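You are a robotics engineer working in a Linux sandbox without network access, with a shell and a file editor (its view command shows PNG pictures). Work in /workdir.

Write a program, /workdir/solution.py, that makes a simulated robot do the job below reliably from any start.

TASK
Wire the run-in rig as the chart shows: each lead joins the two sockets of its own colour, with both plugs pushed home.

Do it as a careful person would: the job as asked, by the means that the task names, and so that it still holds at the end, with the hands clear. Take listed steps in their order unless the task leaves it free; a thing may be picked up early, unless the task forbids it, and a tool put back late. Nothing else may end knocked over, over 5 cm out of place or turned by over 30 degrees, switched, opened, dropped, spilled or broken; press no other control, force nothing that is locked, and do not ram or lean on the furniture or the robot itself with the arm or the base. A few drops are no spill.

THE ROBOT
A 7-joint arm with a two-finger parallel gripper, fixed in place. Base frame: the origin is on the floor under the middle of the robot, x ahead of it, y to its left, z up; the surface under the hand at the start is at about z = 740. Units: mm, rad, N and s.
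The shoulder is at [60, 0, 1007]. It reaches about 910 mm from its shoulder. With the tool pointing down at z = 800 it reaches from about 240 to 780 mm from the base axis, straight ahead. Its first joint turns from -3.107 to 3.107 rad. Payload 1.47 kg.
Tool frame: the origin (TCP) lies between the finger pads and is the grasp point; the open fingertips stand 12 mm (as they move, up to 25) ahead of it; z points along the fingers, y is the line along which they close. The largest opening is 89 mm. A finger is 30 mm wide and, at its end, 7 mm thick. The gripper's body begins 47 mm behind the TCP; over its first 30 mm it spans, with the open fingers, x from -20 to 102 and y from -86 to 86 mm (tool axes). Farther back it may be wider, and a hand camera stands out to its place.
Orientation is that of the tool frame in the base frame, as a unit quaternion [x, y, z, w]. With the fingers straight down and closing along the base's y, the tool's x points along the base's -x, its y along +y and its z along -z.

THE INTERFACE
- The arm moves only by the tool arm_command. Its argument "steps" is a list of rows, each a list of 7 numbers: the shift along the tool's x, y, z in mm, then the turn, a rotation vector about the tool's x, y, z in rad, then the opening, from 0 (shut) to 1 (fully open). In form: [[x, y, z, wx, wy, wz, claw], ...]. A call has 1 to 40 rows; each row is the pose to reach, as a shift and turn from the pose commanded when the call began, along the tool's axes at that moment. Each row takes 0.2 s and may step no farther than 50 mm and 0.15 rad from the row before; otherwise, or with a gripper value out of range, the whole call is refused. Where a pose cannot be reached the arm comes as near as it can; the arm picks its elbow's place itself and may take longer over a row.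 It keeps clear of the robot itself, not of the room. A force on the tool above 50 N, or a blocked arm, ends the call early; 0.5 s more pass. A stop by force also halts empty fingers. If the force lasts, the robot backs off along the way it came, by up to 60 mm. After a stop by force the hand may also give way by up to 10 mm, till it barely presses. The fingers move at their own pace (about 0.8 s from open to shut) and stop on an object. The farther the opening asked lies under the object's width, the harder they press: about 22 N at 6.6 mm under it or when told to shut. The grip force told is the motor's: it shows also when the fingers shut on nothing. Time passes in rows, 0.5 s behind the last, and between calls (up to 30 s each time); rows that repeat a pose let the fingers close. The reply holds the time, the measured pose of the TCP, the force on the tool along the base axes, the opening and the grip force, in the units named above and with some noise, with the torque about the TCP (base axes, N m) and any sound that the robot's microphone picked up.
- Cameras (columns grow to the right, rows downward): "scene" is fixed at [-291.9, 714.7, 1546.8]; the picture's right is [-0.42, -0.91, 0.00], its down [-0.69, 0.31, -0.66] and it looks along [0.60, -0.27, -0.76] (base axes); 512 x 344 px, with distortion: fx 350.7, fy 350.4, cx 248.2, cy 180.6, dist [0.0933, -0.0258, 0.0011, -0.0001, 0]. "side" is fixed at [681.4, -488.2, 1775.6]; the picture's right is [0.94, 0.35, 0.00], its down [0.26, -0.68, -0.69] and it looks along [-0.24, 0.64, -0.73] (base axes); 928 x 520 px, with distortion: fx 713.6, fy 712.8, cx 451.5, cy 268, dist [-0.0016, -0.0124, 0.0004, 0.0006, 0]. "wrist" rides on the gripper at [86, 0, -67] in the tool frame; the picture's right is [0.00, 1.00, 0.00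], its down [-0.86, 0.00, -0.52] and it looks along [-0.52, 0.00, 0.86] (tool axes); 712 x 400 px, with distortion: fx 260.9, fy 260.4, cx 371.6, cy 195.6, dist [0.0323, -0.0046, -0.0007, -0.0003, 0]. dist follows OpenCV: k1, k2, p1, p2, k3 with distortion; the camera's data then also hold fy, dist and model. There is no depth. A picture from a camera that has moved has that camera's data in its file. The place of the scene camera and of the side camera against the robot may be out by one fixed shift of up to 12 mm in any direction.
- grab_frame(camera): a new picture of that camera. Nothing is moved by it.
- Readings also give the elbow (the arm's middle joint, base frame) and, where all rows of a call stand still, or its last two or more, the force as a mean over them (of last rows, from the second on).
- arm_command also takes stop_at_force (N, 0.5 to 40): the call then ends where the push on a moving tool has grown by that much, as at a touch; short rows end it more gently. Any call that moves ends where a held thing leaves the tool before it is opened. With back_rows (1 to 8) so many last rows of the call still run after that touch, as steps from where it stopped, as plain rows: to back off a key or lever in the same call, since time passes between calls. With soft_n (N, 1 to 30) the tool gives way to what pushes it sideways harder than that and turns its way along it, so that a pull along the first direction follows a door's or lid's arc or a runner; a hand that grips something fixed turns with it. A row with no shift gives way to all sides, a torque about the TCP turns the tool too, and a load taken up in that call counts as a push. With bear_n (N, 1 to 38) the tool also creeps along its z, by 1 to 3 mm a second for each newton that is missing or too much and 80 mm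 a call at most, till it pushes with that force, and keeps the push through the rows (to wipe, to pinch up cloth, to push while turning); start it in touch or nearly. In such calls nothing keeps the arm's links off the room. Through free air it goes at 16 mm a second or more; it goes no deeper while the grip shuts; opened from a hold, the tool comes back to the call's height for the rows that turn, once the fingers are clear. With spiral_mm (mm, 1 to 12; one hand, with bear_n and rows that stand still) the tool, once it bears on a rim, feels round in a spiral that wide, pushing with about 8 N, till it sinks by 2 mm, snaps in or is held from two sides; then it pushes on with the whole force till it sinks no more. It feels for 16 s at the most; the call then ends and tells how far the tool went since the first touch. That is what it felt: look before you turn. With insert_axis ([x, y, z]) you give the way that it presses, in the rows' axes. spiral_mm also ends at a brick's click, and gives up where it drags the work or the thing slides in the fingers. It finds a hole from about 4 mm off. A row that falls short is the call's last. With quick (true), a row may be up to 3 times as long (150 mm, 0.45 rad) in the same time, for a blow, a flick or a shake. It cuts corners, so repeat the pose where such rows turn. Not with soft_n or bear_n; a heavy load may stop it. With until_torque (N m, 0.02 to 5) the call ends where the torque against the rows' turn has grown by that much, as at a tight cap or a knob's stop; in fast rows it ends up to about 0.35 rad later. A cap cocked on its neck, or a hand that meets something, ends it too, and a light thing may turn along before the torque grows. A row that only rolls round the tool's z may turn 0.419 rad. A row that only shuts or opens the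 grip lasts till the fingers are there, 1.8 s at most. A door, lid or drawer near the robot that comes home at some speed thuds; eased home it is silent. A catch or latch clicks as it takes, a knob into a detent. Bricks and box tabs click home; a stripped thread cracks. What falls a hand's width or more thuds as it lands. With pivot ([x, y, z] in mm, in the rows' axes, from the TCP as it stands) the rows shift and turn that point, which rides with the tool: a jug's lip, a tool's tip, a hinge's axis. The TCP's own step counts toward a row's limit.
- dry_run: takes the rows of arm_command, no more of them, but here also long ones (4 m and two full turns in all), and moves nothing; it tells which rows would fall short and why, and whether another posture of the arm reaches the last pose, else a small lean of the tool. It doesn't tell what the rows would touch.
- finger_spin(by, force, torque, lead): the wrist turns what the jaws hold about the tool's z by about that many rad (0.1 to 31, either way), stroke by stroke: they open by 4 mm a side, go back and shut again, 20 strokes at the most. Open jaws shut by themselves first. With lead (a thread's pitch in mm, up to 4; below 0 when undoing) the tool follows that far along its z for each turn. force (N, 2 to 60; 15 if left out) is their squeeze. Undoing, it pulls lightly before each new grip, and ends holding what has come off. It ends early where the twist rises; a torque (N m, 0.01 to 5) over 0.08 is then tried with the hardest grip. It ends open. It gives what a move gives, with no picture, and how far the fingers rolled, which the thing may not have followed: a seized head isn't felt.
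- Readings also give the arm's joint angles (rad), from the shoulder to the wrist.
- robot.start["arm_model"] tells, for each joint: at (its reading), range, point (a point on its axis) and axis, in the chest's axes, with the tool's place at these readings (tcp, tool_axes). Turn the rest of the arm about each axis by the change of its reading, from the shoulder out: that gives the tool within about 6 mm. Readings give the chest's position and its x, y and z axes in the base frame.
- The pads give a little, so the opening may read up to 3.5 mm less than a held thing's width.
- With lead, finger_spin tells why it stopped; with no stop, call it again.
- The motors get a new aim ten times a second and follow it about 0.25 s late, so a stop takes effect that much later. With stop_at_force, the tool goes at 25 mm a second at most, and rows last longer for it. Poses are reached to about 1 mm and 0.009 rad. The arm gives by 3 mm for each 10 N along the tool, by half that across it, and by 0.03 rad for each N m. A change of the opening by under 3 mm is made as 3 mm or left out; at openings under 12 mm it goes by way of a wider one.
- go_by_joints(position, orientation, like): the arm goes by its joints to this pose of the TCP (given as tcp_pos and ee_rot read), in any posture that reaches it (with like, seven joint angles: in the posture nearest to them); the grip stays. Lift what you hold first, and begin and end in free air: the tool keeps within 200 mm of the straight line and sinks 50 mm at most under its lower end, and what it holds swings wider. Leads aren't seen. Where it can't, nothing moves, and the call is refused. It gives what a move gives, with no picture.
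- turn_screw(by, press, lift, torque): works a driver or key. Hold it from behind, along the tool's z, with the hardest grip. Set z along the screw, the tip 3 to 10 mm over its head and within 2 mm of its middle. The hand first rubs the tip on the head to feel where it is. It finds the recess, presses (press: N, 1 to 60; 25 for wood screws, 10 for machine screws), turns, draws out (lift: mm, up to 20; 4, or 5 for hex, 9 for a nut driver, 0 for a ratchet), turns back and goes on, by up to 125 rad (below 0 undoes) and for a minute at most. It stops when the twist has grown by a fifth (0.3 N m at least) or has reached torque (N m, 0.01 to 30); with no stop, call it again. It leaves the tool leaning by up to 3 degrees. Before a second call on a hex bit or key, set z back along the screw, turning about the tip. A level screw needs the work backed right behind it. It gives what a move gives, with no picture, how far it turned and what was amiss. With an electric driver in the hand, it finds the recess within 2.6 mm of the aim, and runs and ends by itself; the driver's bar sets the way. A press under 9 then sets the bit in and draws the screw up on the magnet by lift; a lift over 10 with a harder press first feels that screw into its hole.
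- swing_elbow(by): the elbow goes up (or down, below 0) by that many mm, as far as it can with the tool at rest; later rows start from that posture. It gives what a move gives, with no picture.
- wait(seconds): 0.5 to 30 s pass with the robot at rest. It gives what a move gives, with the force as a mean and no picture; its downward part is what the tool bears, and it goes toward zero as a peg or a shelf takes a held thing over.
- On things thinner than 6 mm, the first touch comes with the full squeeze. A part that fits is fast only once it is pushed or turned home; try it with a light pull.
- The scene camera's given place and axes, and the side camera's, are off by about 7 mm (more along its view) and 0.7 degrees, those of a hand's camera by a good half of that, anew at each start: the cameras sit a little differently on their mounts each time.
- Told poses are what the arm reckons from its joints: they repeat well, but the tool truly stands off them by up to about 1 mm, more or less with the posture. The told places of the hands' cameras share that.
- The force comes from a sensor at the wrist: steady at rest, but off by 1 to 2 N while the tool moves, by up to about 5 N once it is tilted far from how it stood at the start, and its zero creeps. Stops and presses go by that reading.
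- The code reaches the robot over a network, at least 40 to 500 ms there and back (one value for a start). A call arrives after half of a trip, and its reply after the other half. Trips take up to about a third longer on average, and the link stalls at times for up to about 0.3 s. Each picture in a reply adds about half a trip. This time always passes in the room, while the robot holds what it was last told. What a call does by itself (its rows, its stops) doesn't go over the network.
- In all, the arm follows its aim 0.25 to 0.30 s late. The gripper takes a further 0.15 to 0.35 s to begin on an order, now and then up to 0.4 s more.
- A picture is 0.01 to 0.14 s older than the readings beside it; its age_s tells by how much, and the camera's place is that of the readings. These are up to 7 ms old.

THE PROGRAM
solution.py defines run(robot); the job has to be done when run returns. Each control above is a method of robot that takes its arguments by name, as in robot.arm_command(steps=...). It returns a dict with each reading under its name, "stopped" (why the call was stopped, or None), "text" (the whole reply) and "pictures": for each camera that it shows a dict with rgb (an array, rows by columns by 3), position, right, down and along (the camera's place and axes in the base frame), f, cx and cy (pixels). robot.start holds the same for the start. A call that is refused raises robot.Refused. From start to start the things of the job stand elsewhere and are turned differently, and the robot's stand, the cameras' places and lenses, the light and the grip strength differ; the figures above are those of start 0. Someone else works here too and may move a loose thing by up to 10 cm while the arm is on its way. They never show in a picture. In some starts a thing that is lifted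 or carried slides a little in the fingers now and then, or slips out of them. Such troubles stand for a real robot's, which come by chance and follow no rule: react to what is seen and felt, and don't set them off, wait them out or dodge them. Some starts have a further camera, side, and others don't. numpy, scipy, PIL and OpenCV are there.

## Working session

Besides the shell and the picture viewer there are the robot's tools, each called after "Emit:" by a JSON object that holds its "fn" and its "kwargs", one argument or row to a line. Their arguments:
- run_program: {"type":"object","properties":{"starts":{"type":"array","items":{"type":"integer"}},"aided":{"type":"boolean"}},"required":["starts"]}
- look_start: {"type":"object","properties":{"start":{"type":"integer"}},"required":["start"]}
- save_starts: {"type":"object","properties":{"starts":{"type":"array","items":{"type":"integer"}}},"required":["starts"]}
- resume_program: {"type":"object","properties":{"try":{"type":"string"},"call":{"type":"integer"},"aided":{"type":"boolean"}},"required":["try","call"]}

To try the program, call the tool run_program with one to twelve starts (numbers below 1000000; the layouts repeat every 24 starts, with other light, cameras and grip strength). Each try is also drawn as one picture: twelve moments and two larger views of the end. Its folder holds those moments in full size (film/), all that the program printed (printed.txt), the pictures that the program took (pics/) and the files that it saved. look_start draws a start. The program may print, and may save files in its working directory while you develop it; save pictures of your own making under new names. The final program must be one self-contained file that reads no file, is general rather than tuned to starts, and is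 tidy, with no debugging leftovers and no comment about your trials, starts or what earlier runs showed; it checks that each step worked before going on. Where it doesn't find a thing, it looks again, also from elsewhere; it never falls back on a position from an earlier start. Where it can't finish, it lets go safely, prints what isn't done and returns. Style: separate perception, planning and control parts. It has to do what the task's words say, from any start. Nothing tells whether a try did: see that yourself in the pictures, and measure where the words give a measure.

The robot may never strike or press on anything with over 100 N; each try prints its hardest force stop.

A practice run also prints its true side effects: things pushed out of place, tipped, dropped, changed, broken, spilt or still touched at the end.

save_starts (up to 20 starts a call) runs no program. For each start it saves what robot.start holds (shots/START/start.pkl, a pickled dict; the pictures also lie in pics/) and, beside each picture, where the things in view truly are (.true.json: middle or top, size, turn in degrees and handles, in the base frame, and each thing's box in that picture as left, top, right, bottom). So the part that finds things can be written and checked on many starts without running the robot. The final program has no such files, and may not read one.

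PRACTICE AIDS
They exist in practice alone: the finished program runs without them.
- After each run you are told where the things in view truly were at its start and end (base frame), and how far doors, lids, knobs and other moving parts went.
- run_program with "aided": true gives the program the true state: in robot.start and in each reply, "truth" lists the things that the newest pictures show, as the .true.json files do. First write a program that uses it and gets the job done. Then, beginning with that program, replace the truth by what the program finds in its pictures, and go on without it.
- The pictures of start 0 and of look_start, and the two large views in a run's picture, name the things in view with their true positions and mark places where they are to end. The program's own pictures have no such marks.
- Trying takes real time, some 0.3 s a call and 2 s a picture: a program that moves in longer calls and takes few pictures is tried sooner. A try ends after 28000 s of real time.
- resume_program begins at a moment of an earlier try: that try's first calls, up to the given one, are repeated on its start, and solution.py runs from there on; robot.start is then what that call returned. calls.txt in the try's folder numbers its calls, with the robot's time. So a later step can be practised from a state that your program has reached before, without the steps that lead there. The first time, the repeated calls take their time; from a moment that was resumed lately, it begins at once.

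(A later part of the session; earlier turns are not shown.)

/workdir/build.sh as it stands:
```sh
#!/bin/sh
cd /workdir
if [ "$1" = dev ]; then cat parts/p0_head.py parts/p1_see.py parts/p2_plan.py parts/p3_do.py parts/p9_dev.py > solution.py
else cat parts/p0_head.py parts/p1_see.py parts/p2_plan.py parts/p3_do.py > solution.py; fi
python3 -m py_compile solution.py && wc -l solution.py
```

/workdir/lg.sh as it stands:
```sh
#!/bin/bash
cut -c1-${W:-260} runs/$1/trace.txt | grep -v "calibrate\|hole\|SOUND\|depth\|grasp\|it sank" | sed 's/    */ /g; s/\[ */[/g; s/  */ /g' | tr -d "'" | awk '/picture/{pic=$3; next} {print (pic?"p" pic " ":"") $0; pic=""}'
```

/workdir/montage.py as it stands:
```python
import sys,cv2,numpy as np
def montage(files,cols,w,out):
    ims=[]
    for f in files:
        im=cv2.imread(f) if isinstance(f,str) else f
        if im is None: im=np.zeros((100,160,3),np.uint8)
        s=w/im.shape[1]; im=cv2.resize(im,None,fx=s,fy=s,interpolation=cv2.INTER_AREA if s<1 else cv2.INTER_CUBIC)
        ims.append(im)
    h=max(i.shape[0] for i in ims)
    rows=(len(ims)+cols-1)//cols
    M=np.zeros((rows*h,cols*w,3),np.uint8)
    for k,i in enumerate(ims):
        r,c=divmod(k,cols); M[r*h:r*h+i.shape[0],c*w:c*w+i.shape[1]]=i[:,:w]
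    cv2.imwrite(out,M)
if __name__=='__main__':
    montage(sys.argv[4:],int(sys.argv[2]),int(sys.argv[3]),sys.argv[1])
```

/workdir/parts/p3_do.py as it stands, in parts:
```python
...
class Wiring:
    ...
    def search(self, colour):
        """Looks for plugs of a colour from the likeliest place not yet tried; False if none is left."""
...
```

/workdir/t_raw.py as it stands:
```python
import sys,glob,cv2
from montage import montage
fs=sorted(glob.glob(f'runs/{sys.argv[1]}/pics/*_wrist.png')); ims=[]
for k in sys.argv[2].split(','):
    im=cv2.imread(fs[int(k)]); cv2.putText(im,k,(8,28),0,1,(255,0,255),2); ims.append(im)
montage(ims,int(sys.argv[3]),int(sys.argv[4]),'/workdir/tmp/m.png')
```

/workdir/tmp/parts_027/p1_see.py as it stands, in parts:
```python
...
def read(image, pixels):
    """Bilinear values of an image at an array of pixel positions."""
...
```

```bash
cd /workdir; W=260 ./lg.sh 028_start277 | grep -v "by joints\|SHORT" | cut -c1-230 | head -190
```

```text
p6  48.4 loose *red [-156. 306.9 6.5] h11 0.98 | *red [-135. 192.8 6.5] h11 0.95 | *bla [-185.9 148.6 6.4] h18 0.77 | *yel [-44.7 191.7 6.5] h4 0.93 | *yel [-38.1 75.7 6.5] h3 0.86 | *gre [-29.1 26.6 6.5] h-26 0.81 | *gre [-82.7 -
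 48.4 loose *red [-156. 307. 6.6] h11 0.98 | *red [-134.4 193. 6.7] h10 0.98 | *yel [-37.5 75.7 6.7] h3 0.98 | *yel [-44.2 191.6 6.6] h4 0.98 | *gre [-29. 25.9 6.4] h-27 0.96 ; kept 4
 48.4 loose *red [-134.8 192.7 7.3] h11 0.98 | *bla [-151.4 39.3 7.2] h18 0.90 | *yel [-37.6 75.3 6.6] h3 0.98 | *yel [-44.3 191.4 6.7] h4 0.98 | *gre [-29.2 25.4 6.5] h-27 0.96 | *gre [-82.3 -78.3 6.4] h-27 0.67 | *blu [-59.1 -38
 48.4 loose *yel [-44.3 191.2 6.7] h3 0.98 | *yel [-37.4 75.6 6.6] h4 0.98 | *gre [-29.1 26.3 6.6] h-27 0.98 | *gre [-82.1 -77.1 6.6] h-27 0.98 ; kept 6
 48.4 loose *yel [-37.9 75.6 6.9] h3 0.98 | *gre [-82.1 -76.9 6.7] h-27 0.99 | *gre [-29.8 26.4 6.9] h-27 0.98 ; kept 7
 48.4 loose *blu [-60.8 -263. 6.6] h1 0.90 | *blu [-58.7 -379.1 6.6] h-0 0.83 ; kept 8
 48.4 MOVE (yellow, [-37.9 75.6 6.9] h3, 0.98, 7) [bla>gre, yel>gre]
 48.4 pick (body, set 8, 26.0, 1.5, lean 0, direct, , 0.0 0.0 0.2, [0. -2.9])
p7  76.5 loose *yel [-44.9 191.2 7. ] h4 0.98 | *yel [-37.5 75.8 6.8] h3 0.97 ; kept 8
 76.5 pick (body, set 8, 26.0, 1.5, lean 0, direct, , 0.0 0.0 0.2, [0. -2.9])
 89.7 shut 12.9 True force 27.2
p8  106.8 pin [-0.7 0. -0.2] pitch 0.2
p9  119.1 loose *gre [-82.4 -77. 7.3] h-26 0.98 | *blu [-61.3 -261.8 7.3] h0 0.99 | *blu [-59.2 -377.2 7.2] h-2 0.98 ; kept 6
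 119.1 gap 7 0.1
p10  129.8 loose *bla [-150.2 20. 6.8] h-5 0.96 | *yel [-85.5 81.9 6.5] h62 0.98 ; kept 7
 129.8 search yellow True
 129.8 MOVE (yellow, [-85.5 81.9 6.5] h62, 0.98, 4) [bla>gre, yel>gre]
 129.8 pick (body, set 8, 26.0, 5.3, lean 0, direct, , 1.0 1.0 1.6, [0. 2.3])
p11  145.3 loose *yel [-86.9 81.8 6.7] h62 0.98 ; kept 8
 145.3 pick (body, set 8, 26.0, 5.3, lean 0, direct, , 1.0 1.0 1.1, [0. 2.3])
 158.1 shut 12.9 True force 27.1
p12  167.3 pin [-0.1 -0. -1.8] pitch -2.6
p13  179.3 loose *gre [-32.1 27.8 6.7] h-26 0.98 | *gre [-82.1 -76.5 7.1] h-27 0.97 ; kept 6
 179.3 gap 4 -0.4
 179.3 MOVE (black, [-150.2 20. 6.8] h-5, 0.96, 3) [bla>gre]
 179.3 pick (body, set 8, 26.0, 1.5, lean 0, direct, , 0.0 0.0 0.5, [-0. -2.9])
p14  198.2 loose *bla [-182. 119.5 7.5] h-3 0.95 | *bla [-151.4 20.9 7.1] h-2 0.89 ; kept 6
 198.2 pick (body, set 8, 26.0, 1.5, lean 0, direct, , 0.0 0.0 0.0, [-0. -2.9])
 212.3 shut 12.9 True force 26.8
p15  223.0 pin [0.5 0. 0.3] pitch 0.2
p16  235.1 loose *gre [-31.8 27.4 6.6] h-27 0.98 | *gre [-82.2 -76.6 6.7] h-26 0.97 ; kept 5
 235.1 gap 3 0.1
p17  244.6 loose *red [-135. 192.8 6.6] h11 0.99 | *red [-156. 306.8 6.7] h11 0.98 | *bla [-175.2 150.9 6.7] h53 0.96 ; kept 4
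 244.6 search black True
 244.6 MOVE (red, [-135. 192.8 6.6] h11, 0.99, 2) [bla>gre]
 244.6 pick (body, set 8, 26.0, 1.5, lean 0, direct, , 0.7 0.7 0.7, [0. -2.8])
p18  252.8 loose *red [-135.1 193. 6.8] h10 0.98 | *red [-156.3 306.5 7. ] h10 0.98 ; kept 5
 252.8 pick (body, set 8, 26.0, 1.5, lean 0, direct, , 1.4 1.4 1.4, [0. -2.8])
 266.2 shut 12.9 True force 26.8
p19  276.4 pin [-0.1 -0. 1. ] pitch 1.5
 286.0 SPIRAL
p20  293.4 loose *gre [-32.1 27.4 6.6] h-27 0.97 | *gre [-82.2 -76.7 6.7] h-25 0.95 ; kept 4
 293.4 gap 2 0.0
p21  303.8 loose *red [-150.7 310. 6.7] h62 0.98 | *bla [-175.4 151.5 6.8] h54 0.92 ; kept 4
 303.8 search red True
 303.8 MOVE (red, [-150.7 310. 6.7] h62, 0.98, 0) [bla>gre, red>bla]
 303.8 pick (body, set 8, 26.0, 1.5, lean 0, direct, , 0.0 0.0 0.4, [0.9 -3. ])
p22  313.6 loose *red [-151.3 310.1 6.9] h62 0.99 ; kept 5
 313.6 pick (body, set 8, 26.0, 1.5, lean 0, direct, , 0.0 0.0 0.4, [0.9 -3. ])
 326.0 shut 12.9 True force 26.6
p23  336.6 pin [-0.4 -0. 0.3] pitch 0.8
 346.2 SPIRAL
p24  353.8 loose ; kept 5
 353.8 gap 0 0.1
 353.8 MOVE (green, [-82.2 -76.7 6.7] h-25, 0.95, 8) [bla>gre]
 353.8 pick (body, set 8, 26.0, 5.3, lean 0, direct, , 1.0 1.0 1.3, [-0. -2.7])
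p25  364.1 loose *gre [-82. -77.1 6.6] h-27 0.98 | *gre [-32.1 27.7 6.8] h-27 0.98 ; kept 3
 364.1 pick (body, set 8, 26.0, 1.5, lean 0, direct, , 0.0 0.0 0.3, [-0. -2.7])
 376.3 shut 12.9 True force 27.3
p26  387.6 pin [-0.4 -0. -0.5] pitch -0.5
p27  399.7 loose *gre [-26.4 21.7 6.2] h43 0.72 | *blu [-61.2 -262.5 7. ] h0 0.99 | *blu [-59.1 -377.9 7.1] h-1 0.97 ; kept 1
 399.7 gap 8 0.1
 399.7 MOVE (blue, [-61.2 -262.5 7. ] h0, 0.99, 6) [bla>gre]
 399.7 pick (body, set 8, 26.0, 1.5, lean 0, direct, , 0.6 0.6 1.1, [0.9 -3. ])
p28  410.6 loose *blu [-60.8 -262.5 6.9] h1 0.99 | *blu [-59.6 -378.2 7. ] h1 0.98 ; kept 2
 410.6 pick (body, set 8, 26.0, 1.5, lean 0, direct, , 0.0 0.0 0.5, [0.9 -3. ])
 423.1 shut 12.9 True force 26.7
p29  436.8 pin [-0.5 -0. -0. ] pitch 0.3
 446.4 SPIRAL
p30  453.8 loose ; kept 3
 453.8 gap 6 0.2
p31  469.4 loose *gre [-24.8 21.4 6.6] h43 0.81 | *blu [-84.6 -308. 6.5] h-55 0.78 ; kept 1
 469.4 search blue True
 469.4 MOVE (blue, [-84.6 -308. 6.5] h-55, 0.78, 9) [bla>gre, blu>gre]
 469.4 pick (body, set 8, 26.0, 1.5, lean 0, direct, , 0.0 0.0 0.4, [0. -2.6])
p32  476.1 loose *blu [-84.2 -308.5 6.9] h-55 0.99 ; kept 2
 476.1 pick (body, set 8, 26.0, 1.5, lean 0, direct, , 0.0 0.0 0.4, [0. -2.6])
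 488.5 shut 12.9 True force 26.7
p33  497.2 pin [0.3 0. 0.5] pitch 0.5
p34  509.2 loose ; kept 2
 509.2 gap 9 0.2
 509.2 MOVE (black, [-175.4 151.5 6.8] h54, 0.92, 1) [bla>gre]
 509.2 pick (cord, set 50, 26.0, 0.8, lean 0, STAGE, , 0.0 6.0 6.5, [-0. 2.6])
p35  527.8 loose *bla [-176.2 152. 6.8] h58 0.98 ; kept 1
 527.8 pick (body, set 15, 26.0, 1.5, lean 0, direct, , 1.3 2.2 3.9, [1.2 -3. ])
p36  544.5 loose *bla [-176.2 151.8 6.9] h58 0.93 ; kept 1
 544.5 pick (body, set 8, 26.0, 1.5, lean 0, direct, , 1.8 1.8 2.5, [1.2 -3. ])
 558.0 shut 12.9 True force 26.8
p37  569.3 pin [0.4 -0. 0.8] pitch 0.9
 578.9 SPIRAL
p38  586.3 loose *gre [-26.2 21.1 6.8] h41 0.97 ; kept 0
 586.3 gap 1 0.4
 586.3 MOVE (green, [-26.2 21.1 6.8] h41, 0.97, 5) []
 586.3 pick (cord, set 69, 26.0, 0.8, lean 0, STAGE, , 11.9 18.3 18.8, [0. 2.7])
p39  602.7 loose *gre [-25.5 21.7 6.6] h42 0.78 ; kept 0
 602.7 pick (cord, set 90, 26.0, 0.8, lean 0, STAGE, , 7.0 13.8 13.8, [-0. 2.4])
 618.0 shut 3.7 True force 26.9
 618.0 set down [-140. 20. 6.5] h65
 627.0 STOP call 272 force [1.0, 2.6, -0.9] 3.7
p40  635.3 loose *gre [-36.4 23.2 6.6] h46 0.77 ; kept 0
 635.3 MOVE (green, [-36.4 23.2 6.6] h46, 0.77, 5) []
 635.3 pick (cord, set 70, 26.0, 0.8, lean 0, STAGE, , 9.8 16.2 16.2, [-0. 2.5])
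p41  640.5 loose *gre [-36.3 23.3 6.6] h46 0.84 ; kept 0
 640.5 pick (cord, set 70, 26.0, 0.8, lean 0, STAGE, , 11.4 17.8 17.8, [-0. 2.5])
 654.5 shut 3.1 True force 26.7
 654.5 set down [-140. 20. 6.5] h65
 662.9 STOP call 287 force [-0.1, 0.5, -1.1] 3.1
p42  670.3 loose *gre [-39. 20.9 6.6] h44 0.77 ; kept 0
 670.3 MOVE None []
p43  679.9 loose ; kept 1
 679.9 search green True
 679.9 MOVE None []
p44  685.5 loose ; kept 1
 685.5 search green True
 685.5 MOVE None []
p45  691.5 loose *gre [-38.9 20.2 6.5] h43 0.97 ; kept 0
 691.5 search green True
 691.5 MOVE None []
p46  697.4 loose *gre [-39. 20.6 6.5] h44 0.68 ; kept 0
 697.4 search green True
 697.4 MOVE (green, [-39. 20.6 6.5] h44, 0.68, 5) []
 697.4 pick (cord, set 90, 26.0, 0.8, lean 0, STAGE, , 10.0 16.8 16.8, [-0. 2.4])
p47  706.2 loose ; kept 1
 706.2 SETBACK a green plug is not where it was seen
 706.2 MOVE None []
p48  717.0 loose *gre [-39.7 20.9 6.3] h44 0.50 ; kept 0
 717.0 search green True
 717.0 MOVE (green, [-39.7 20.9 6.3] h44, 0.50, 5) []
 717.0 pick (cord, set 110, 26.0, 0.8, lean 0, STAGE, , 7.7 14.9 14.9, [-0. 2.1])
p49  726.0 loose *gre [-39.1 19.6 6.6] h42 0.39 ; kept 0
 726.0 pick (cord, set 109, 26.0, 0.8, lean 0, STAGE, , 9.7 16.9 16.9, [-0. 2.1])
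 741.6 shut 3.7 True force 26.8
 741.6 set down [-180. -100. 6.5] h65
 750.3 STOP call 328 force [0.7, 4.5, -0.5] 3.7
p50  759.7 loose ; kept 0
p51  768.5 loose ; kept 0
 768.5 search green True
p52  774.0 loose *gre [-26.5 26.6 6.6] h48 0.56 ; kept 0
 774.0 search green True
 774.0 MOVE (green, [-26.5 26.6 6.6] h48, 0.56, 5) []
 774.0 pick (cord, set 90, 26.0, 0.8, lean 0, STAGE, , 11.9 18.7 18.7, [-0. 2.4])
p53  781.9 loose *gre [-27.2 26.9 6.5] h48 0.50 ; kept 0
 781.9 pick None
 781.9 SETBACK no way to grip a green plug
 781.9 MOVE None []
p54  792.1 loose *gre [-26.7 26.5 6.5] h48 0.68 ; kept 0
 792.1 search green True
 792.1 MOVE None []
p55  797.9 loose ; kept 1
 797.9 search green True
 797.9 MOVE None []
p56  804.7 loose ; kept 1
 804.7 search green True
 804.7 MOVE None []
p57  812.0 loose *gre [-26.8 26.6 6.5] h48 0.69 ; kept 0
 812.0 search green True
 812.0 MOVE None []
p58  819.9 loose ; kept 1
 819.9 search green True
 819.9 MOVE None []
p59  832.5 loose ; kept 1
 832.5 search green True
 832.5 MOVE None []
p60  838.9 loose *gre [-26.9 26.2 6.5] h48 0.69 ; kept 0
 838.9 search green True
 838.9 MOVE None []
p61  845.6 loose ; kept 1
 845.6 search green True
 845.6 MOVE None []
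p62  851.5 loose ; kept 1
 851.5 search green True
 851.5 MOVE None []
 851.5 search green False
 851.5 TUG green {red: 1613, black: 527, yellow: 1949, green: 1995, blue: 1874} [([-123.5 -99.5 0. ] h78, False, np.float64(17.8), np.float64(11.6)), ([-123.6 -100.1 0. ] h78, False, np.float64(17.9), np.float64(11.7)), ([-127.2 -
 851.5 pick (cord, set 154, 30.0, 0.8, lean 0, STAGE, , 11.6 17.8 18.3, [-0. 1.7])
 873.3 STOP call 390 force [-0.3, 1.0, 1.5] 29.9
 881.9 shut 3.7 True force 26.4
 881.9 set down [-160. -20. 6.5] h65
 891.2 STOP call 397 force [1.6, 4.1, 0.7] 3.7
 895.0 STOP call 399 force [0.2, 0.6, 1.3] 3.7
p63  901.2 loose ; kept 1
p64  911.6 loose ; kept 1
 911.6 search green True
p65  917.0 loose *gre [-23.1 27.2 6.6] h47 0.63 ; kept 0
 917.0 search green True
 917.0 MOVE None []
p66  923.9 loose *gre [-23.1 26.8 6.5] h46 0.97 ; kept 0
 923.9 search green True
 923.9 MOVE None []
p67  929.8 loose ; kept 1
```

View /workdir/runs/028_start277/film.png

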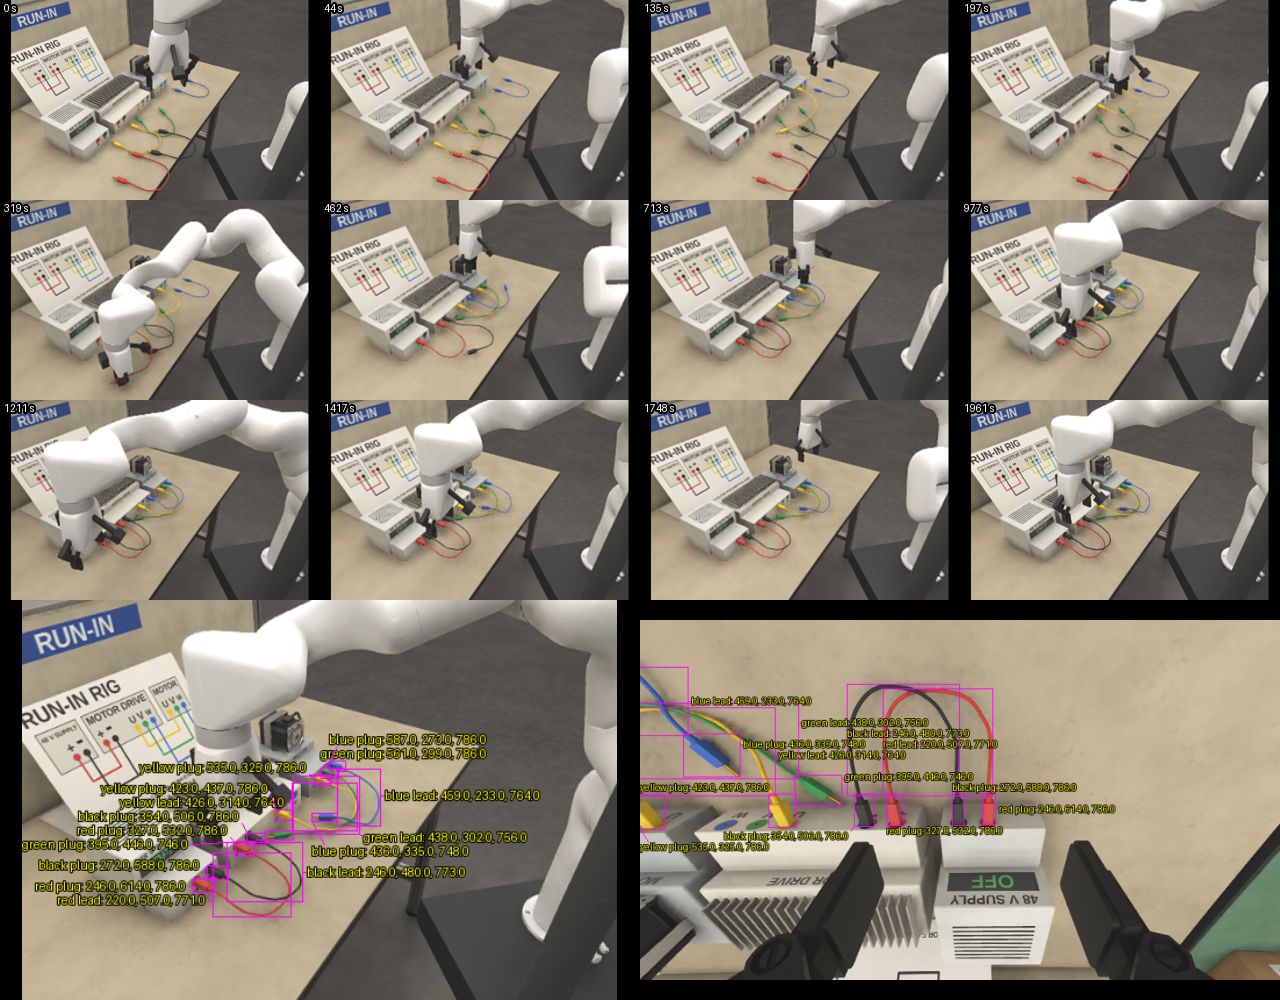

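```bash
cd /workdir && W=260 ./lg.sh 028_start277 | grep -v "by joints\|SHORT\|search green True\|MOVE None\|loose ; kept" | cut -c1-230 | sed -n '150,260p'; grep SOUND runs/028_start277/trace.txt | tail -4; python3 t_raw.py 028_start277 1,13,27,39,40,41,49,50,63 3 600
```

```text
1077.6 pick (cord, set 229, 30.0, 0.8, lean 0, STAGE, , 5.9 19.9 20.4, [0. 0.1])
1106.1 shut 2.7 True force 25.7
1106.1 set down [-80. -120. 6.5] h65
1109.8 STOP call 510 force [1.7, 3.7, -3.1] 2.7
1111.1 STOP call 511 force [-2.4, -0.4, -2.2] 2.7
1112.4 STOP call 512 force [-2.9, -0.8, -0.7] 2.7
p86 1117.4 loose *gre [-25.3 25.1 6.4] h49 0.50 ; kept 0
p87 1129.2 loose *gre [-23.3 25.5 6.5] h47 0.61 ; kept 0
p88 1135.6 loose *gre [-23.2 26.1 6.6] h48 0.64 ; kept 0
p89 1141.8 loose *gre [-23.2 25.1 6.6] h47 0.97 ; kept 0
p92 1161.9 loose *gre [-23.8 25.2 6.5] h48 0.98 ; kept 0
p95 1189.2 loose *gre [-24.1 24.8 6.5] h48 0.98 ; kept 0
1202.2 search green False
1202.2 TUG green {red: 1674, black: 567, yellow: 1996, green: 1824, blue: 1960} [([-125.4 -108.3 0. ] h76, False, np.float64(20.0), np.float64(13.5)), ([-125.6 -109.1 0. ] h76, False, np.float64(20.1), np.float64(13.5)), ([-126. -
1202.2 pick None
1202.2 SETBACK no way to take the green lead
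p100 1227.0 loose *gre [-23.1 25. 6.6] h48 0.97 ; kept 0
p103 1246.8 loose *gre [-23.9 25. 6.5] h48 0.98 ; kept 0
p106 1280.8 loose *gre [-24.2 24.6 6.5] h48 0.98 ; kept 0
1293.5 search green False
1293.5 TUG green {red: 1628, black: 590, yellow: 2039, green: 1973, blue: 2028} [([-122. -96.3 0. ] h-107, True, np.float64(19.7), np.float64(12.6)), ([-125.6 -109.2 0. ] h76, False, np.float64(20.1), np.float64(13.5)), ([-125.8 -
1293.5 pick (cord, set 152, 30.0, 0.8, lean 0, STAGE, back, 12.6 19.7 19.7, [-0. -1.4])
1319.5 shut 4.8 True force 26.7
1319.5 set down [-160. -20. 6.5] h65
1326.8 STOP call 621 force [-0.2, 5.7, -0.6] 4.8
p110 1345.7 loose *gre [-21.7 25.1 6.5] h44 0.89 ; kept 0
p112 1356.9 loose *gre [-22.3 24.4 6.5] h43 0.87 ; kept 0
p115 1378.4 loose *gre [-23.1 24.8 6.6] h44 0.98 ; kept 0
p118 1411.2 loose *gre [-22.8 24.4 6.5] h44 0.98 ; kept 0
1423.8 search green False
1423.8 TUG green {red: 1665, black: 536, yellow: 2064, green: 2260, blue: 2104} [([-126.9 -130.2 0. ] h97, False, np.float64(18.9), np.float64(11.5)), ([-126.7 -130.8 0. ] h98, False, np.float64(19.0), np.float64(11.6)), ([-126.7 
1423.8 pick (cord, set 184, 30.0, 0.8, lean 0, STAGE, , 11.5 18.9 19.4, [-0. 1.3])
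1444.7 STOP call 681 force [-1.3, 0.7, 1.0] 30.3
1452.9 shut 3.7 True force 27.3
1452.9 set down [-140. 20. 6.5] h65
1459.8 STOP call 688 force [1.8, 2.5, -0.6] 3.7
p123 1483.8 loose *gre [-25.7 17. 6.5] h47 0.49 ; kept 0
p124 1491.3 loose *gre [-25.6 16.5 6.6] h46 0.66 ; kept 0
p126 1505.9 loose *gre [-26.7 17.1 6.4] h48 0.50 ; kept 0
p127 1514.7 loose *gre [-25.8 16.5 6.5] h46 0.67 ; kept 0
p129 1536.6 loose *gre [-25.7 15.7 6.6] h45 0.68 ; kept 0
p130 1542.5 loose *gre [-25.9 16.1 6.4] h46 0.68 ; kept 0
1554.5 search green False
1554.5 TUG green {red: 1637, black: 515, yellow: 2011, green: 2162, blue: 1983} [([-123.4 -161.3 4.5] h121, False, np.float64(20.6), np.float64(12.0)), ([-123. -161.8 4.7] h121, False, np.float64(20.6), np.float64(12.0)), ([-131.5
1554.5 pick None
1554.5 SETBACK no way to take the green lead
p135 1579.2 loose *gre [-25.4 16.2 6.5] h46 0.68 ; kept 0
p137 1592.3 loose *gre [-26.6 16.7 6.4] h48 0.50 ; kept 0
p138 1600.3 loose *gre [-25.8 16.3 6.5] h46 0.69 ; kept 0
p141 1633.3 loose *gre [-26.3 16.1 6.5] h46 0.69 ; kept 0
1645.6 search green False
1645.6 TUG green {red: 1726, black: 527, yellow: 2065, green: 2265, blue: 2069} [([-123.8 -160.5 4.6] h120, False, np.float64(20.6), np.float64(12.0)), ([-111.2 -175.8 10.7] h136, False, np.float64(20.8), np.float64(10.6)), ([-131
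1645.6 pick None
1645.6 SETBACK no way to take the green lead
p146 1671.3 loose *gre [-25.6 16. 6.6] h46 0.68 ; kept 0
p148 1683.0 loose *gre [-26.8 16.6 6.4] h48 0.50 ; kept 0
p149 1690.8 loose *gre [-26. 16.4 6.5] h46 0.69 ; kept 0
p152 1723.5 loose *gre [-26.2 16.1 6.5] h46 0.68 ; kept 0
1735.4 search green False
p155 1743.7 gap 8 0.5
1743.7 gap 9 1.0
1770.1 shut 12.9 True force 26.9
p156 1779.9 gap 9 0.3
1779.9 gap 7 -0.1
p157 1788.0 gap 4 1.4
p159 1802.8 gap 4 1.4
1802.8 gap 4 1.2
1819.1 shut 13.3 True force 17.5
p160 1829.1 gap 4 0.4
1829.1 NO BODY
1829.1 gap 6 None
p162 1844.6 NO BODY
1844.6 gap 6 None
1844.6 NO BODY
1844.6 gap 6 None
p163 1852.9 gap 2 -0.1
1852.9 gap 3 -0.1
p164 1868.4 gap 0 0.1
1868.4 gap 1 -0.2
1868.4 search green False
p165 1877.8 gap 8 0.0
1877.8 gap 9 1.8
p167 1886.9 gap 9 0.9
1886.9 gap 9 0.1
1913.1 shut 13.3 True force 26.4
p168 1922.9 gap 9 0.2
1922.9 gap 7 0.1
p169 1931.5 gap 4 0.3
p170 1939.3 gap 2 0.3
1939.3 gap 3 0.3
p171 1955.0 gap 0 0.0
1955.0 gap 1 -0.3
 448.5    SOUND snap
 503.9    SOUND snap
 580.9    SOUND snap
1326.8    SOUND pop
```

View /workdir/tmp/m.png

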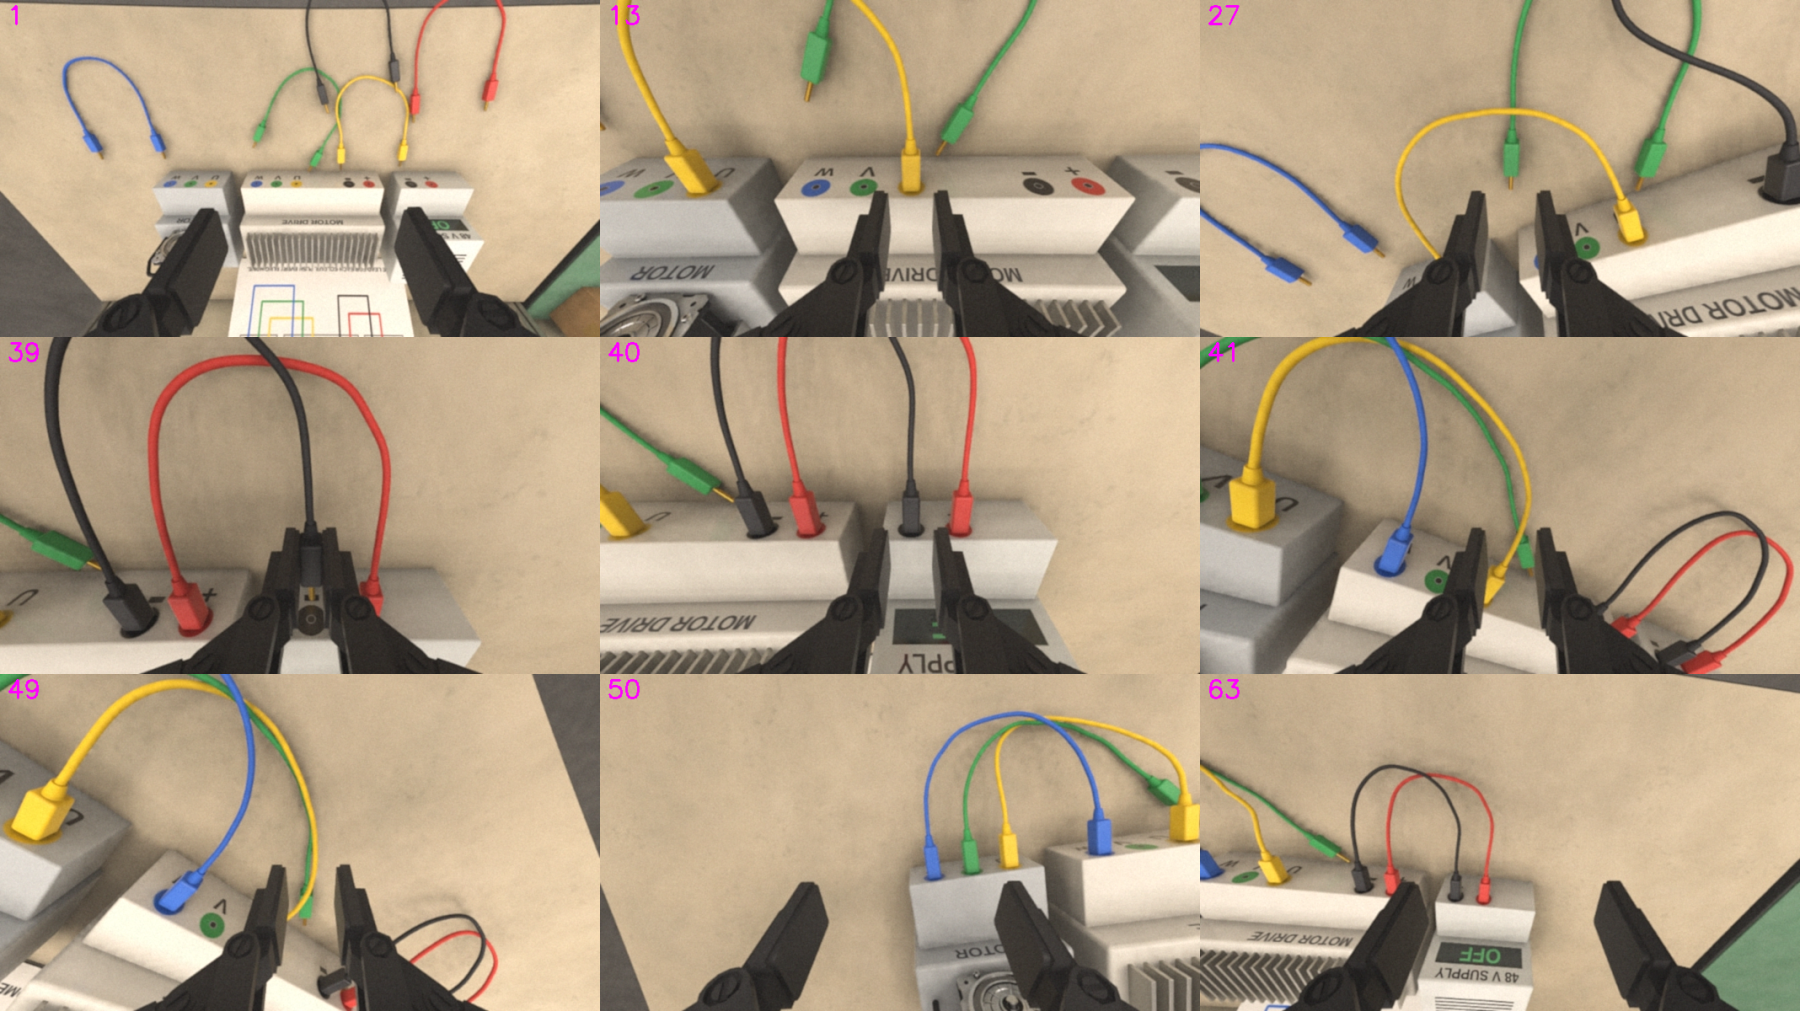

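```bash
cd /workdir && cat mkresume.py; cat > t_crowd.py <<'EOF'
import glob,re
for f in sorted(glob.glob('runs/02[0-9]_*/trace.txt')):
    L=open(f).read().splitlines(); i=0; blocks=[]; cur=None
    for l in L:
        if ' MOVE (' in l or ' TUG ' in l: cur=[l]; blocks.append(cur)
        elif cur is not None: cur.append(l)
    for b in blocks:
        picks=[l for l in b if ' pick (' in l]
        if not picks: continue
        m=re.search(r"pick \('(\w+)', 'set (\d+)', ([\d.]+), ([\d.]+), 'lean (\d+)', '(\w+)', '(\w*)', '([\d.]+) ([\d.]+)",picks[-1])
        if float(m.group(8))<3.5: continue
        ev=[]
        for l in b:
            if 'STOP' in l: ev.append('stop'+str(round(sum(float(x)**2 for x in re.search(r'\[(.*?)\]',l).group(1).split(','))**.5)))
            if 'SETBACK' in l: ev.append(l.split('SETBACK')[1].strip()[:14])
            if 'SOUND' in l: ev.append(l.split()[-1])
            if 'set down' in l: ev.append('setdown')
            if ' shut ' in l: ev.append('shut'+l.split()[2])
        print(f[5:-10],b[0].split()[0],re.sub(r'\s+',' ',b[0])[6:60],m.group(1,2,4,8,9),' '.join(ev))
EOF
python3 t_crowd.py | tr -d "'"
```

```text
"""Appends to the dev build the state needed to go on from a moment of an earlier run: name, seated sockets."""
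import sys,subprocess
from rp import *
r=Run(sys.argv[1]).cal(); st=r.log[0][2]
subprocess.run(['./build.sh','dev'])
keep={k:st[k] for k in ('arm_model','chest position','chest axes')}
open('solution.py','a').write(f'''
def run(robot):
    rec = Recorder.__new__(Recorder); rec.r, rec.Refused, rec.n = robot, robot.Refused, 0
    rec.start = dict({keep!r}, **robot.start); rec.start['pictures'] = robot.grab_frame(camera='wrist')['pictures']
    _LOG.append(('start', None, dict(rec.start, pictures=None)))
    try:
        w = _W[0] = Wiring(rec); b = w.bench
        b.rig, b.mount, b.colour = Rig({r.b.rig.holes.tolist()}), np.array({r.b.mount.tolist()}), np.array({r.b.colour.tolist()}, np.float32)
        b.seated = set({sys.argv[2]}); w.home = set(b.seated)
        w.find_rig = w.survey = lambda: True
        print(w.do())
    except Exception:
        print(traceback.format_exc())
    finally:
        pickle.dump(_LOG, open('log.pkl', 'wb'))
''')
020_start103 510.5  MOVE (black, [-71.2 13.9 7.3] h-25, 0.88, 3) [ (body, 8, 5.3, 3.7, 3.7) shut12.9 snap
020_start103 559.6  MOVE (yellow, [-85.1 53.8 7.9] h56, 0.58, 4) [] (body, 8, 5.3, 8.5, 8.5) a yellow plug 
020_start104 617.8  MOVE (green, [-102.7 -5.8 7.2] h66, 0.92, 5) [] (cord, 129, 0.8, 3.6, 11.6) shut2.8 setdown stop4
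021_start102 603.9  MOVE (green, [-99.4 -53.9 7.2] h11, 0.98, 8) [] (body, 8, 5.3, 4.2, 4.2) shut13.2 stop1 snap
021_start105 830.3  MOVE (yellow, [-109.3 -42. 6.5] h46, 0.97, 4) [ (body, 8, 5.3, 4.0, 4.0) shut12.8 snap
021_start121 772.5  MOVE (green, [-99.7 -88.2 6.6] h37, 0.97, 5) [] (body, 8, 5.3, 5.8, 5.8) shut12.7 stop3 stop2 stop5 stop7 stop8 shut13.3 stop8 snap
021_start122 666.4  MOVE (green, [-101.2 -70.4 6.7] h23, 0.93, 5) [ (body, 8, 5.3, 3.6, 3.6) shut12.8 snap
025_start145 618.7  MOVE (green, [-110.1 -92.9 6.7] h30, 0.99, 5) [ (body, 8, 5.3, 5.5, 5.5) shut14.4 stop3 a plug slipped
025_start145 663.0  MOVE (green, [-117.1 -84.5 6.5] h35, 0.99, 5) [ (body, 8, 5.3, 5.7, 5.7) shut12.8 snap
025_start193 656.8  MOVE (green, [-100.6 -83.5 6.4] h36, 0.96, 5) [ (body, 8, 5.3, 5.2, 5.2) shut12.8 snap stop4 stop6 stop7 stop8 stop13 stop10
025_start777001 645.9  MOVE (green, [-100.7 -88.3 6.5] h36, 0.97, 5) [ (body, 8, 5.3, 5.8, 5.8) shut12.8 stop5 setdown stop7 stop1
025_start777001 839.9  MOVE (green, [-165.4 -128.7 6.5] h58, 0.98, 5)  (body, 8, 1.5, 3.8, 4.2) shut12.8 snap shut13.1
026_start217 684.3  MOVE (green, [-98.2 -87.4 6.5] h36, 0.98, 5) [] (body, 8, 5.3, 5.2, 5.2) shut12.7 stop1 stop2 stop4 stop7 shut12.7 stop2 snap
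026_start224 712.4  MOVE (green, [-102.1 -7. 6.7] h66, 0.89, 5) [] (cord, 129, 0.8, 4.4, 12.4) shut3.3 setdown stop4
026_start241 649.5  MOVE (green, [-97.7 -87.2 6.5] h36, 0.98, 5) [] (body, 8, 5.3, 5.2, 5.2) shut12.9 snap stop4 shut13.3
026_start57 785.4  MOVE (yellow, [-111. -39.1 6.6] h48, 0.99, 4) [ (body, 8, 5.3, 4.0, 4.0) shut12.9 snap
026_start78 617.3  MOVE (green, [-102. -52.8 6.6] h13, 0.73, 8) [] (body, 8, 5.3, 5.9, 5.9) shut12.8 snap
027_start217 268.3  MOVE (green, [-185.8 20.9 6.6] h86, 0.92, 5) [ (body, 8, 5.3, 4.5, 4.5) shut13.2 snap
027_start224 585.0  MOVE (yellow, [-103.9 -47.1 7.4] h12, 0.99, 7)  (body, 8, 5.3, 4.1, 4.1) shut14.1 stop5 setdown stop7 stop3
027_start224 768.4  MOVE (yellow, [-97.2 -81.8 6.6] h-24, 0.98, 7)  (body, 8, 5.3, 5.8, 5.8) stop2 shut15.2 missed a yello
027_start265 263.0  MOVE (green, [-188.8 19. 6.6] h85, 0.99, 5) [g (body, 8, 5.3, 4.5, 4.5) shut13.3 snap
028_start270 575.4  MOVE (green, [-106.5 -58.9 6.4] h9, 0.72, 8) [] (body, 8, 5.3, 4.7, 4.7) shut12.8 snap
028_start271 518.9  MOVE (black, [-71.9 14.2 7.2] h-30, 0.84, 3) [ (body, 8, 5.3, 5.0, 5.0) shut12.7 snap
028_start271 569.0  MOVE (yellow, [-83.9 55.2 7.8] h56, 0.57, 4) [] (body, 8, 5.3, 8.5, 8.5) a yellow plug 
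028_start273 807.1  MOVE (yellow, [-109.5 -53.5 6.5] h50, 0.96, 4)  (cord, 109, 0.8, 4.5, 11.7) shut3.5 setdown
028_start273 865.3  MOVE (yellow, [-131.6 -55.6 6.6] h54, 0.98, 4)  (body, 8, 5.3, 5.4, 5.4) shut12.7 stop2 snap
028_start276 395.8  MOVE (black, [-152.4 236.1 6.6] h31, 0.98, 1) [ (body, 8, 5.3, 4.0, 4.0) shut14.0 stop2 stop1
028_start276 583.8  MOVE (yellow, [-105.1 -44. 6.6] h44, 0.90, 4) [ (body, 8, 5.3, 4.0, 4.0) shut12.8 snap
028_start276 723.5  MOVE (black, [-123. 183.9 6.8] h42, 0.90, 1) [] (body, 8, 5.3, 5.5, 5.5) shut12.8 stop2 snap
028_start277 586.3  MOVE (green, [-26.2 21.1 6.8] h41, 0.97, 5) [] (cord, 90, 0.8, 7.0, 13.8) shut3.7 setdown stop3
028_start277 635.3  MOVE (green, [-36.4 23.2 6.6] h46, 0.77, 5) [] (cord, 70, 0.8, 11.4, 17.8) shut3.1 setdown stop1
028_start277 697.4  MOVE (green, [-39. 20.6 6.5] h44, 0.68, 5) [] (cord, 90, 0.8, 10.0, 16.8) a green plug i
028_start277 717.0  MOVE (green, [-39.7 20.9 6.3] h44, 0.50, 5) [] (cord, 109, 0.8, 9.7, 16.9) shut3.7 setdown stop5
028_start277 774.0  MOVE (green, [-26.5 26.6 6.6] h48, 0.56, 5) [] (cord, 90, 0.8, 11.9, 18.7) no way to grip
028_start277 851.5  TUG green {red: 1613, black: 527, yellow: 1949, (cord, 154, 0.8, 11.6, 17.8) stop2 shut3.7 setdown stop4 stop1
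028_start277 1077.6  TUG green {red: 1654, black: 572, yellow: 2117, (cord, 229, 0.8, 5.9, 19.9) shut2.7 setdown stop5 stop3 stop3
028_start277 1293.5  TUG green {red: 1628, black: 590, yellow: 2039, (cord, 152, 0.8, 12.6, 19.7) shut4.8 setdown stop6 pop
028_start277 1423.8  TUG green {red: 1665, black: 536, yellow: 2064, (cord, 184, 0.8, 11.5, 18.9) stop2 shut3.7 setdown stop3
```

```bash
cd /workdir && W=260 ./lg.sh 028_start271 | grep -v "by joints\|SHORT\|pin \| shut " | cut -c1-200 | sed -n '6,140p'
```

```text
 54.2 loose *yel [-55.2 -23.3 6.8] h6 0.98 | *gre [-65. -78.3 6.7] h-1 0.98 | *gre [-67.5 -194.6 6.6] h-1 0.98 | *blu [-68.4 -257.6 6.7] h20 0.95 | *blu [-27. -366.4 6.6] h19 0.89 ; kept 4
p7  81.5 loose *red [-131.1 300.5 6.6] h39 0.98 | *red [-204.3 390.8 6.6] h39 0.97 | *yel [-62.4 91.8 6.6] h4 0.99 ; kept 7
 81.5 search red True
 81.5 MOVE (green, [-67.5 -194.6 6.6] h-1, 0.98, 8) [yel>bla]
 81.5 pick (body, set 8, 26.0, 1.5, lean 0, direct, , 0.0 0.0 0.0, [-0. 2.6])
p8  93.5 loose *gre [-67.7 -194.4 6.8] h-1 0.98 | *gre [-65.3 -78.4 6.9] h-1 0.97 ; kept 8
 93.5 pick (body, set 8, 26.0, 1.5, lean 0, direct, , 0.0 0.0 0.0, [-0. 2.6])
p10  129.4 loose *yel [-55. -23.6 7.1] h6 0.97 | *gre [-64.1 -78.3 7.3] h7 0.98 | *blu [-68.3 -256.9 7.2] h20 0.99 | *blu [-27.3 -365. 7.2] h17 0.97 ; kept 5
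 129.4 gap 8 0.2
 129.4 MOVE (yellow, [-55. -23.6 7.1] h6, 0.97, 7) [yel>bla]
 129.4 pick (body, set 8, 26.0, 1.5, lean 0, direct, , 0.0 0.0 0.0, [-0. 2.7])
p11  143.2 loose *yel [-62.7 91.5 7.1] h5 0.98 | *yel [-54.5 -23.8 6.9] h6 0.96 ; kept 7
 143.2 pick (body, set 8, 26.0, 1.5, lean 0, direct, , 0.0 0.0 0.0, [-0. 2.7])
p13  185.4 loose *gre [-64. -78. 7.] h7 0.98 | *blu [-68.2 -256.9 7.2] h19 0.99 | *blu [-27.3 -365. 7.3] h15 0.98 ; kept 5
 185.4 gap 7 -0.2
p14  196.2 loose *yel [-71.7 63.8 6.5] h49 0.97 ; kept 7
 196.2 search yellow True
 196.2 MOVE (green, [-64. -78. 7.] h7, 0.98, 5) [yel>bla, yel>gre]
 196.2 pick (body, set 8, 26.0, 1.5, lean 0, direct, , 0.0 0.0 0.0, [-0. 2.6])
p15  206.6 loose *gre [-63.8 -78.3 6.7] h7 0.98 ; kept 7
 206.6 pick (body, set 8, 26.0, 1.5, lean 0, direct, , 0.0 0.0 0.0, [-0. 2.6])
p17  242.5 loose *bla [-80.9 33.1 7.9] h35 0.81 | *yel [-86. 53. 6.8] h54 0.97 ; kept 5
 242.5 gap 5 0.4
 242.5 MOVE (blue, [-68.2 -256.9 7.2] h19, 0.99, 6) [yel>bla]
 242.5 pick (body, set 8, 26.0, 1.5, lean 0, direct, , 0.0 0.0 0.0, [-0. 2.1])
p18  255.7 loose *blu [-68.2 -257.6 7. ] h21 0.99 | *blu [-27.9 -365.7 7.2] h21 0.98 ; kept 5
 255.7 pick (body, set 8, 26.0, 1.5, lean 0, direct, , 0.0 0.0 0.0, [-0. 2.1])
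p20  298.0 loose *bla [-81.1 32.3 7.9] h35 0.79 | *yel [-85.9 53.7 6.3] h54 0.94 | *blu [-61.1 -302.2 6.8] h-48 0.97 ; kept 3
 298.0 gap 6 0.0
 298.0 MOVE (blue, [-61.1 -302.2 6.8] h-48, 0.97, 9) [yel>bla]
 298.0 pick (body, set 8, 26.0, 1.5, lean 0, direct, , 0.0 0.0 0.2, [-0.6 3. ])
p21  310.9 loose *blu [-61.2 -302.1 6.9] h-48 0.99 ; kept 5
 310.9 pick (body, set 8, 26.0, 1.5, lean 0, direct, , 0.0 0.0 0.2, [-0.6 3. ])
p23  348.6 loose ; kept 5
 348.6 gap 9 0.1
 348.6 MOVE (red, [-204.3 390.8 6.6] h39, 0.97, 0) [yel>bla]
 348.6 pick (body, set 8, 26.0, 1.5, lean 0, direct, , 0.0 0.0 0.2, [-0.1 3. ])
p24  360.3 loose *red [-131.3 300.8 6.9] h39 0.98 | *red [-203.7 390.9 6.9] h39 0.98 ; kept 3
 360.3 pick (body, set 8, 26.0, 1.5, lean 0, direct, , 0.0 0.0 0.2, [-0.1 3. ])
p26  403.8 loose ; kept 4
 403.8 gap 0 -0.1
p27  415.1 loose *red [-129.9 296.2 6.7] h82 0.87 ; kept 3
 415.1 search red True
 415.1 MOVE (red, [-129.9 296.2 6.7] h82, 0.87, 2) [yel>bla]
 415.1 pick (body, set 8, 26.0, 1.5, lean 0, direct, , 0.0 0.0 0.0, [-0. 2.])
p28  424.6 loose *red [-129.4 296.6 7. ] h82 0.91 ; kept 3
 424.6 pick (body, set 8, 26.0, 1.5, lean 0, direct, , 0.0 0.0 0.0, [-0. 2.])
p30  466.3 loose *bla [-79.5 35.2 7.2] h35 0.76 | *yel [-85.9 52.1 7.6] h55 0.94 ; kept 1
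 466.3 gap 2 0.2
 466.3 MOVE (black, [-150. 125.9 6.9] h35, 0.97, 1) [yel>bla]
 466.3 pick (body, set 8, 26.0, 5.3, lean 0, direct, , 2.8 2.8 3.0, [-0. 2.5])
p31  478.5 loose *bla [-149.7 125.3 6.9] h35 0.98 ; kept 2
 478.5 pick (body, set 8, 26.0, 1.5, lean 0, direct, , 0.3 0.3 0.4, [-0. 2.5])
p33  518.9 loose *bla [-71.9 14.2 7.2] h-30 0.84 | *yel [-83.9 55.2 7.8] h56 0.95 ; kept 0
 518.9 gap 1 -0.1
 518.9 MOVE (black, [-71.9 14.2 7.2] h-30, 0.84, 3) [yel>bla]
 518.9 pick (body, set 8, 26.0, 5.3, lean 0, direct, , 1.3 1.3 1.7, [-0.8 3. ])
p34  531.8 loose *bla [-73.4 13.6 7.2] h-30 0.84 ; kept 1
 531.8 pick (body, set 8, 26.0, 5.3, lean 0, direct, , 5.0 5.0 5.3, [-0.8 3. ])
p36  569.0 loose ; kept 1
 569.0 gap 3 -0.8
 569.0 MOVE (yellow, [-83.9 55.2 7.8] h56, 0.57, 4) []
 569.0 pick (body, set 8, 26.0, 5.3, lean 0, direct, , 8.5 8.5 8.5, [-0. 2.])
p37  580.1 loose ; kept 1
 580.1 SETBACK a yellow plug is not where it was seen
p38  591.9 loose *yel [-19.9 164.3 6.7] h75 0.61 ; kept 0
 591.9 search yellow True
 591.9 MOVE (yellow, [-19.9 164.3 6.7] h75, 0.61, 4) []
 591.9 pick (cord, set 129, 26.0, 0.8, lean 0, STAGE, , 0.0 7.6 7.6, [-0. 1.9])
p39  599.8 loose ; kept 1
 599.8 SETBACK a yellow plug is not where it was seen
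p40  615.8 loose *yel [-21.7 131.2 6.6] h76 0.75 ; kept 0
 615.8 search yellow True
 615.8 MOVE (yellow, [-21.7 131.2 6.6] h76, 0.75, 4) []
 615.8 pick (cord, set 109, 26.0, 0.8, lean 0, STAGE, , 0.0 7.2 7.2, [-0. 1.9])
p41  623.9 loose ; kept 1
 623.9 SETBACK a yellow plug is not where it was seen
 623.9 MOVE None []
p42  634.6 loose ; kept 0
 634.6 search yellow True
 634.6 MOVE None []
p43  641.0 loose ; kept 0
 641.0 search yellow True
 641.0 MOVE None []
p44  648.9 loose ; kept 0
 648.9 search yellow True
 648.9 MOVE None []
p45  656.7 loose *yel [-22. 109.1 6.6] h75 0.76 ; kept 0
 656.7 search yellow True
 656.7 MOVE (yellow, [-22. 109.1 6.6] h75, 0.76, 4) []
 656.7 pick (cord, set 89, 21.0, 0.8, lean 0, STAGE, , 0.0 7.2 7.2, [-0. 1.9])
p46  664.6 loose ; kept 1
 664.6 SETBACK a yellow plug is not where it was seen
 664.6 MOVE None []
p47  675.4 loose ; kept 0
 675.4 search yellow True
 675.4 MOVE None []
p48  683.2 loose *yel [-54.1 106.8 7.1] h75 0.57 ; kept 0
 683.2 search yellow True
 683.2 MOVE (yellow, [-54.1 106.8 7.1] h75, 0.57, 4) []
 683.2 pick (cord, set 50, 26.0, 0.8, lean 0, STAGE, , 0.3 6.3 6.3, [-0. 1.6])
p49  694.4 loose ; kept 1
 694.4 SETBACK a yellow plug is not where it was seen
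 694.4 MOVE None []
p50  705.3 loose *yel [-24. 89.8 7.1] h74 0.58 ; kept 0
 705.3 search yellow True
 705.3 MOVE (yellow, [-24. 89.8 7.1] h74, 0.58, 4) []
 705.3 pick (cord, set 89, 26.0, 0.8, lean 0, STAGE, , 0.0 6.8 6.8, [-0. 1.9])
p51  713.5 loose ; kept 1
 713.5 SETBACK a yellow plug is not where it was seen
 713.5 MOVE None []
p52  724.0 loose *yel [-54. 80.6 7.2] h75 0.62 ; kept 0
 724.0 search yellow True
 724.0 MOVE (yellow, [-54. 80.6 7.2] h75, 0.62, 4) []
 724.0 pick (cord, set 50, 26.0, 0.8, lean 0, STAGE, , 0.0 6.0 6.0, [-0. 1.6])
p53  733.8 loose ; kept 1
 733.8 SETBACK a yellow plug is not where it was seen
 733.8 MOVE None []
p54  744.9 loose ; kept 0
 744.9 search yellow True
 744.9 MOVE None []
p55  759.1 loose ; kept 0
 759.1 search yellow True
 759.1 MOVE None []
 759.1 search yellow False
 759.1 TUG yellow {red: 1635, black: 646, yellow: 2590, green: 2022, blue: 2138} [([-70.5 60.3 36.1] h73, False, np.float64(2.1), np.float64(0.1)), ([-71. 58.3 35.8] h72, False, np.float64(2.1), np.fl
 759.1 pick (cord, set 51, 30.0, 0.8, lean 0, STAGE, , 0.1 2.1 2.6, [-0. 1.7])
 793.9 set down [-140. 20. 6.5] h30
p56  817.8 loose *yel [-145.8 19.2 6.6] h53 0.98 ; kept 0
 817.8 MOVE (yellow, [-145.8 19.2 6.6] h53, 0.98, 4) []
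 817.8 pick (body, set 8, 26.0, 1.5, lean 0, direct, , 0.0 0.0 0.0, [-0. 1.9])
p57  829.0 loose *yel [-145.4 19.4 6.8] h53 0.97 ; kept 0
 829.0 pick (body, set 8, 26.0, 1.5, lean 0, direct, , 0.0 0.0 0.0, [-0. 1.9])
p59  867.8 loose ; kept 0
 867.8 gap 4 -0.1
```

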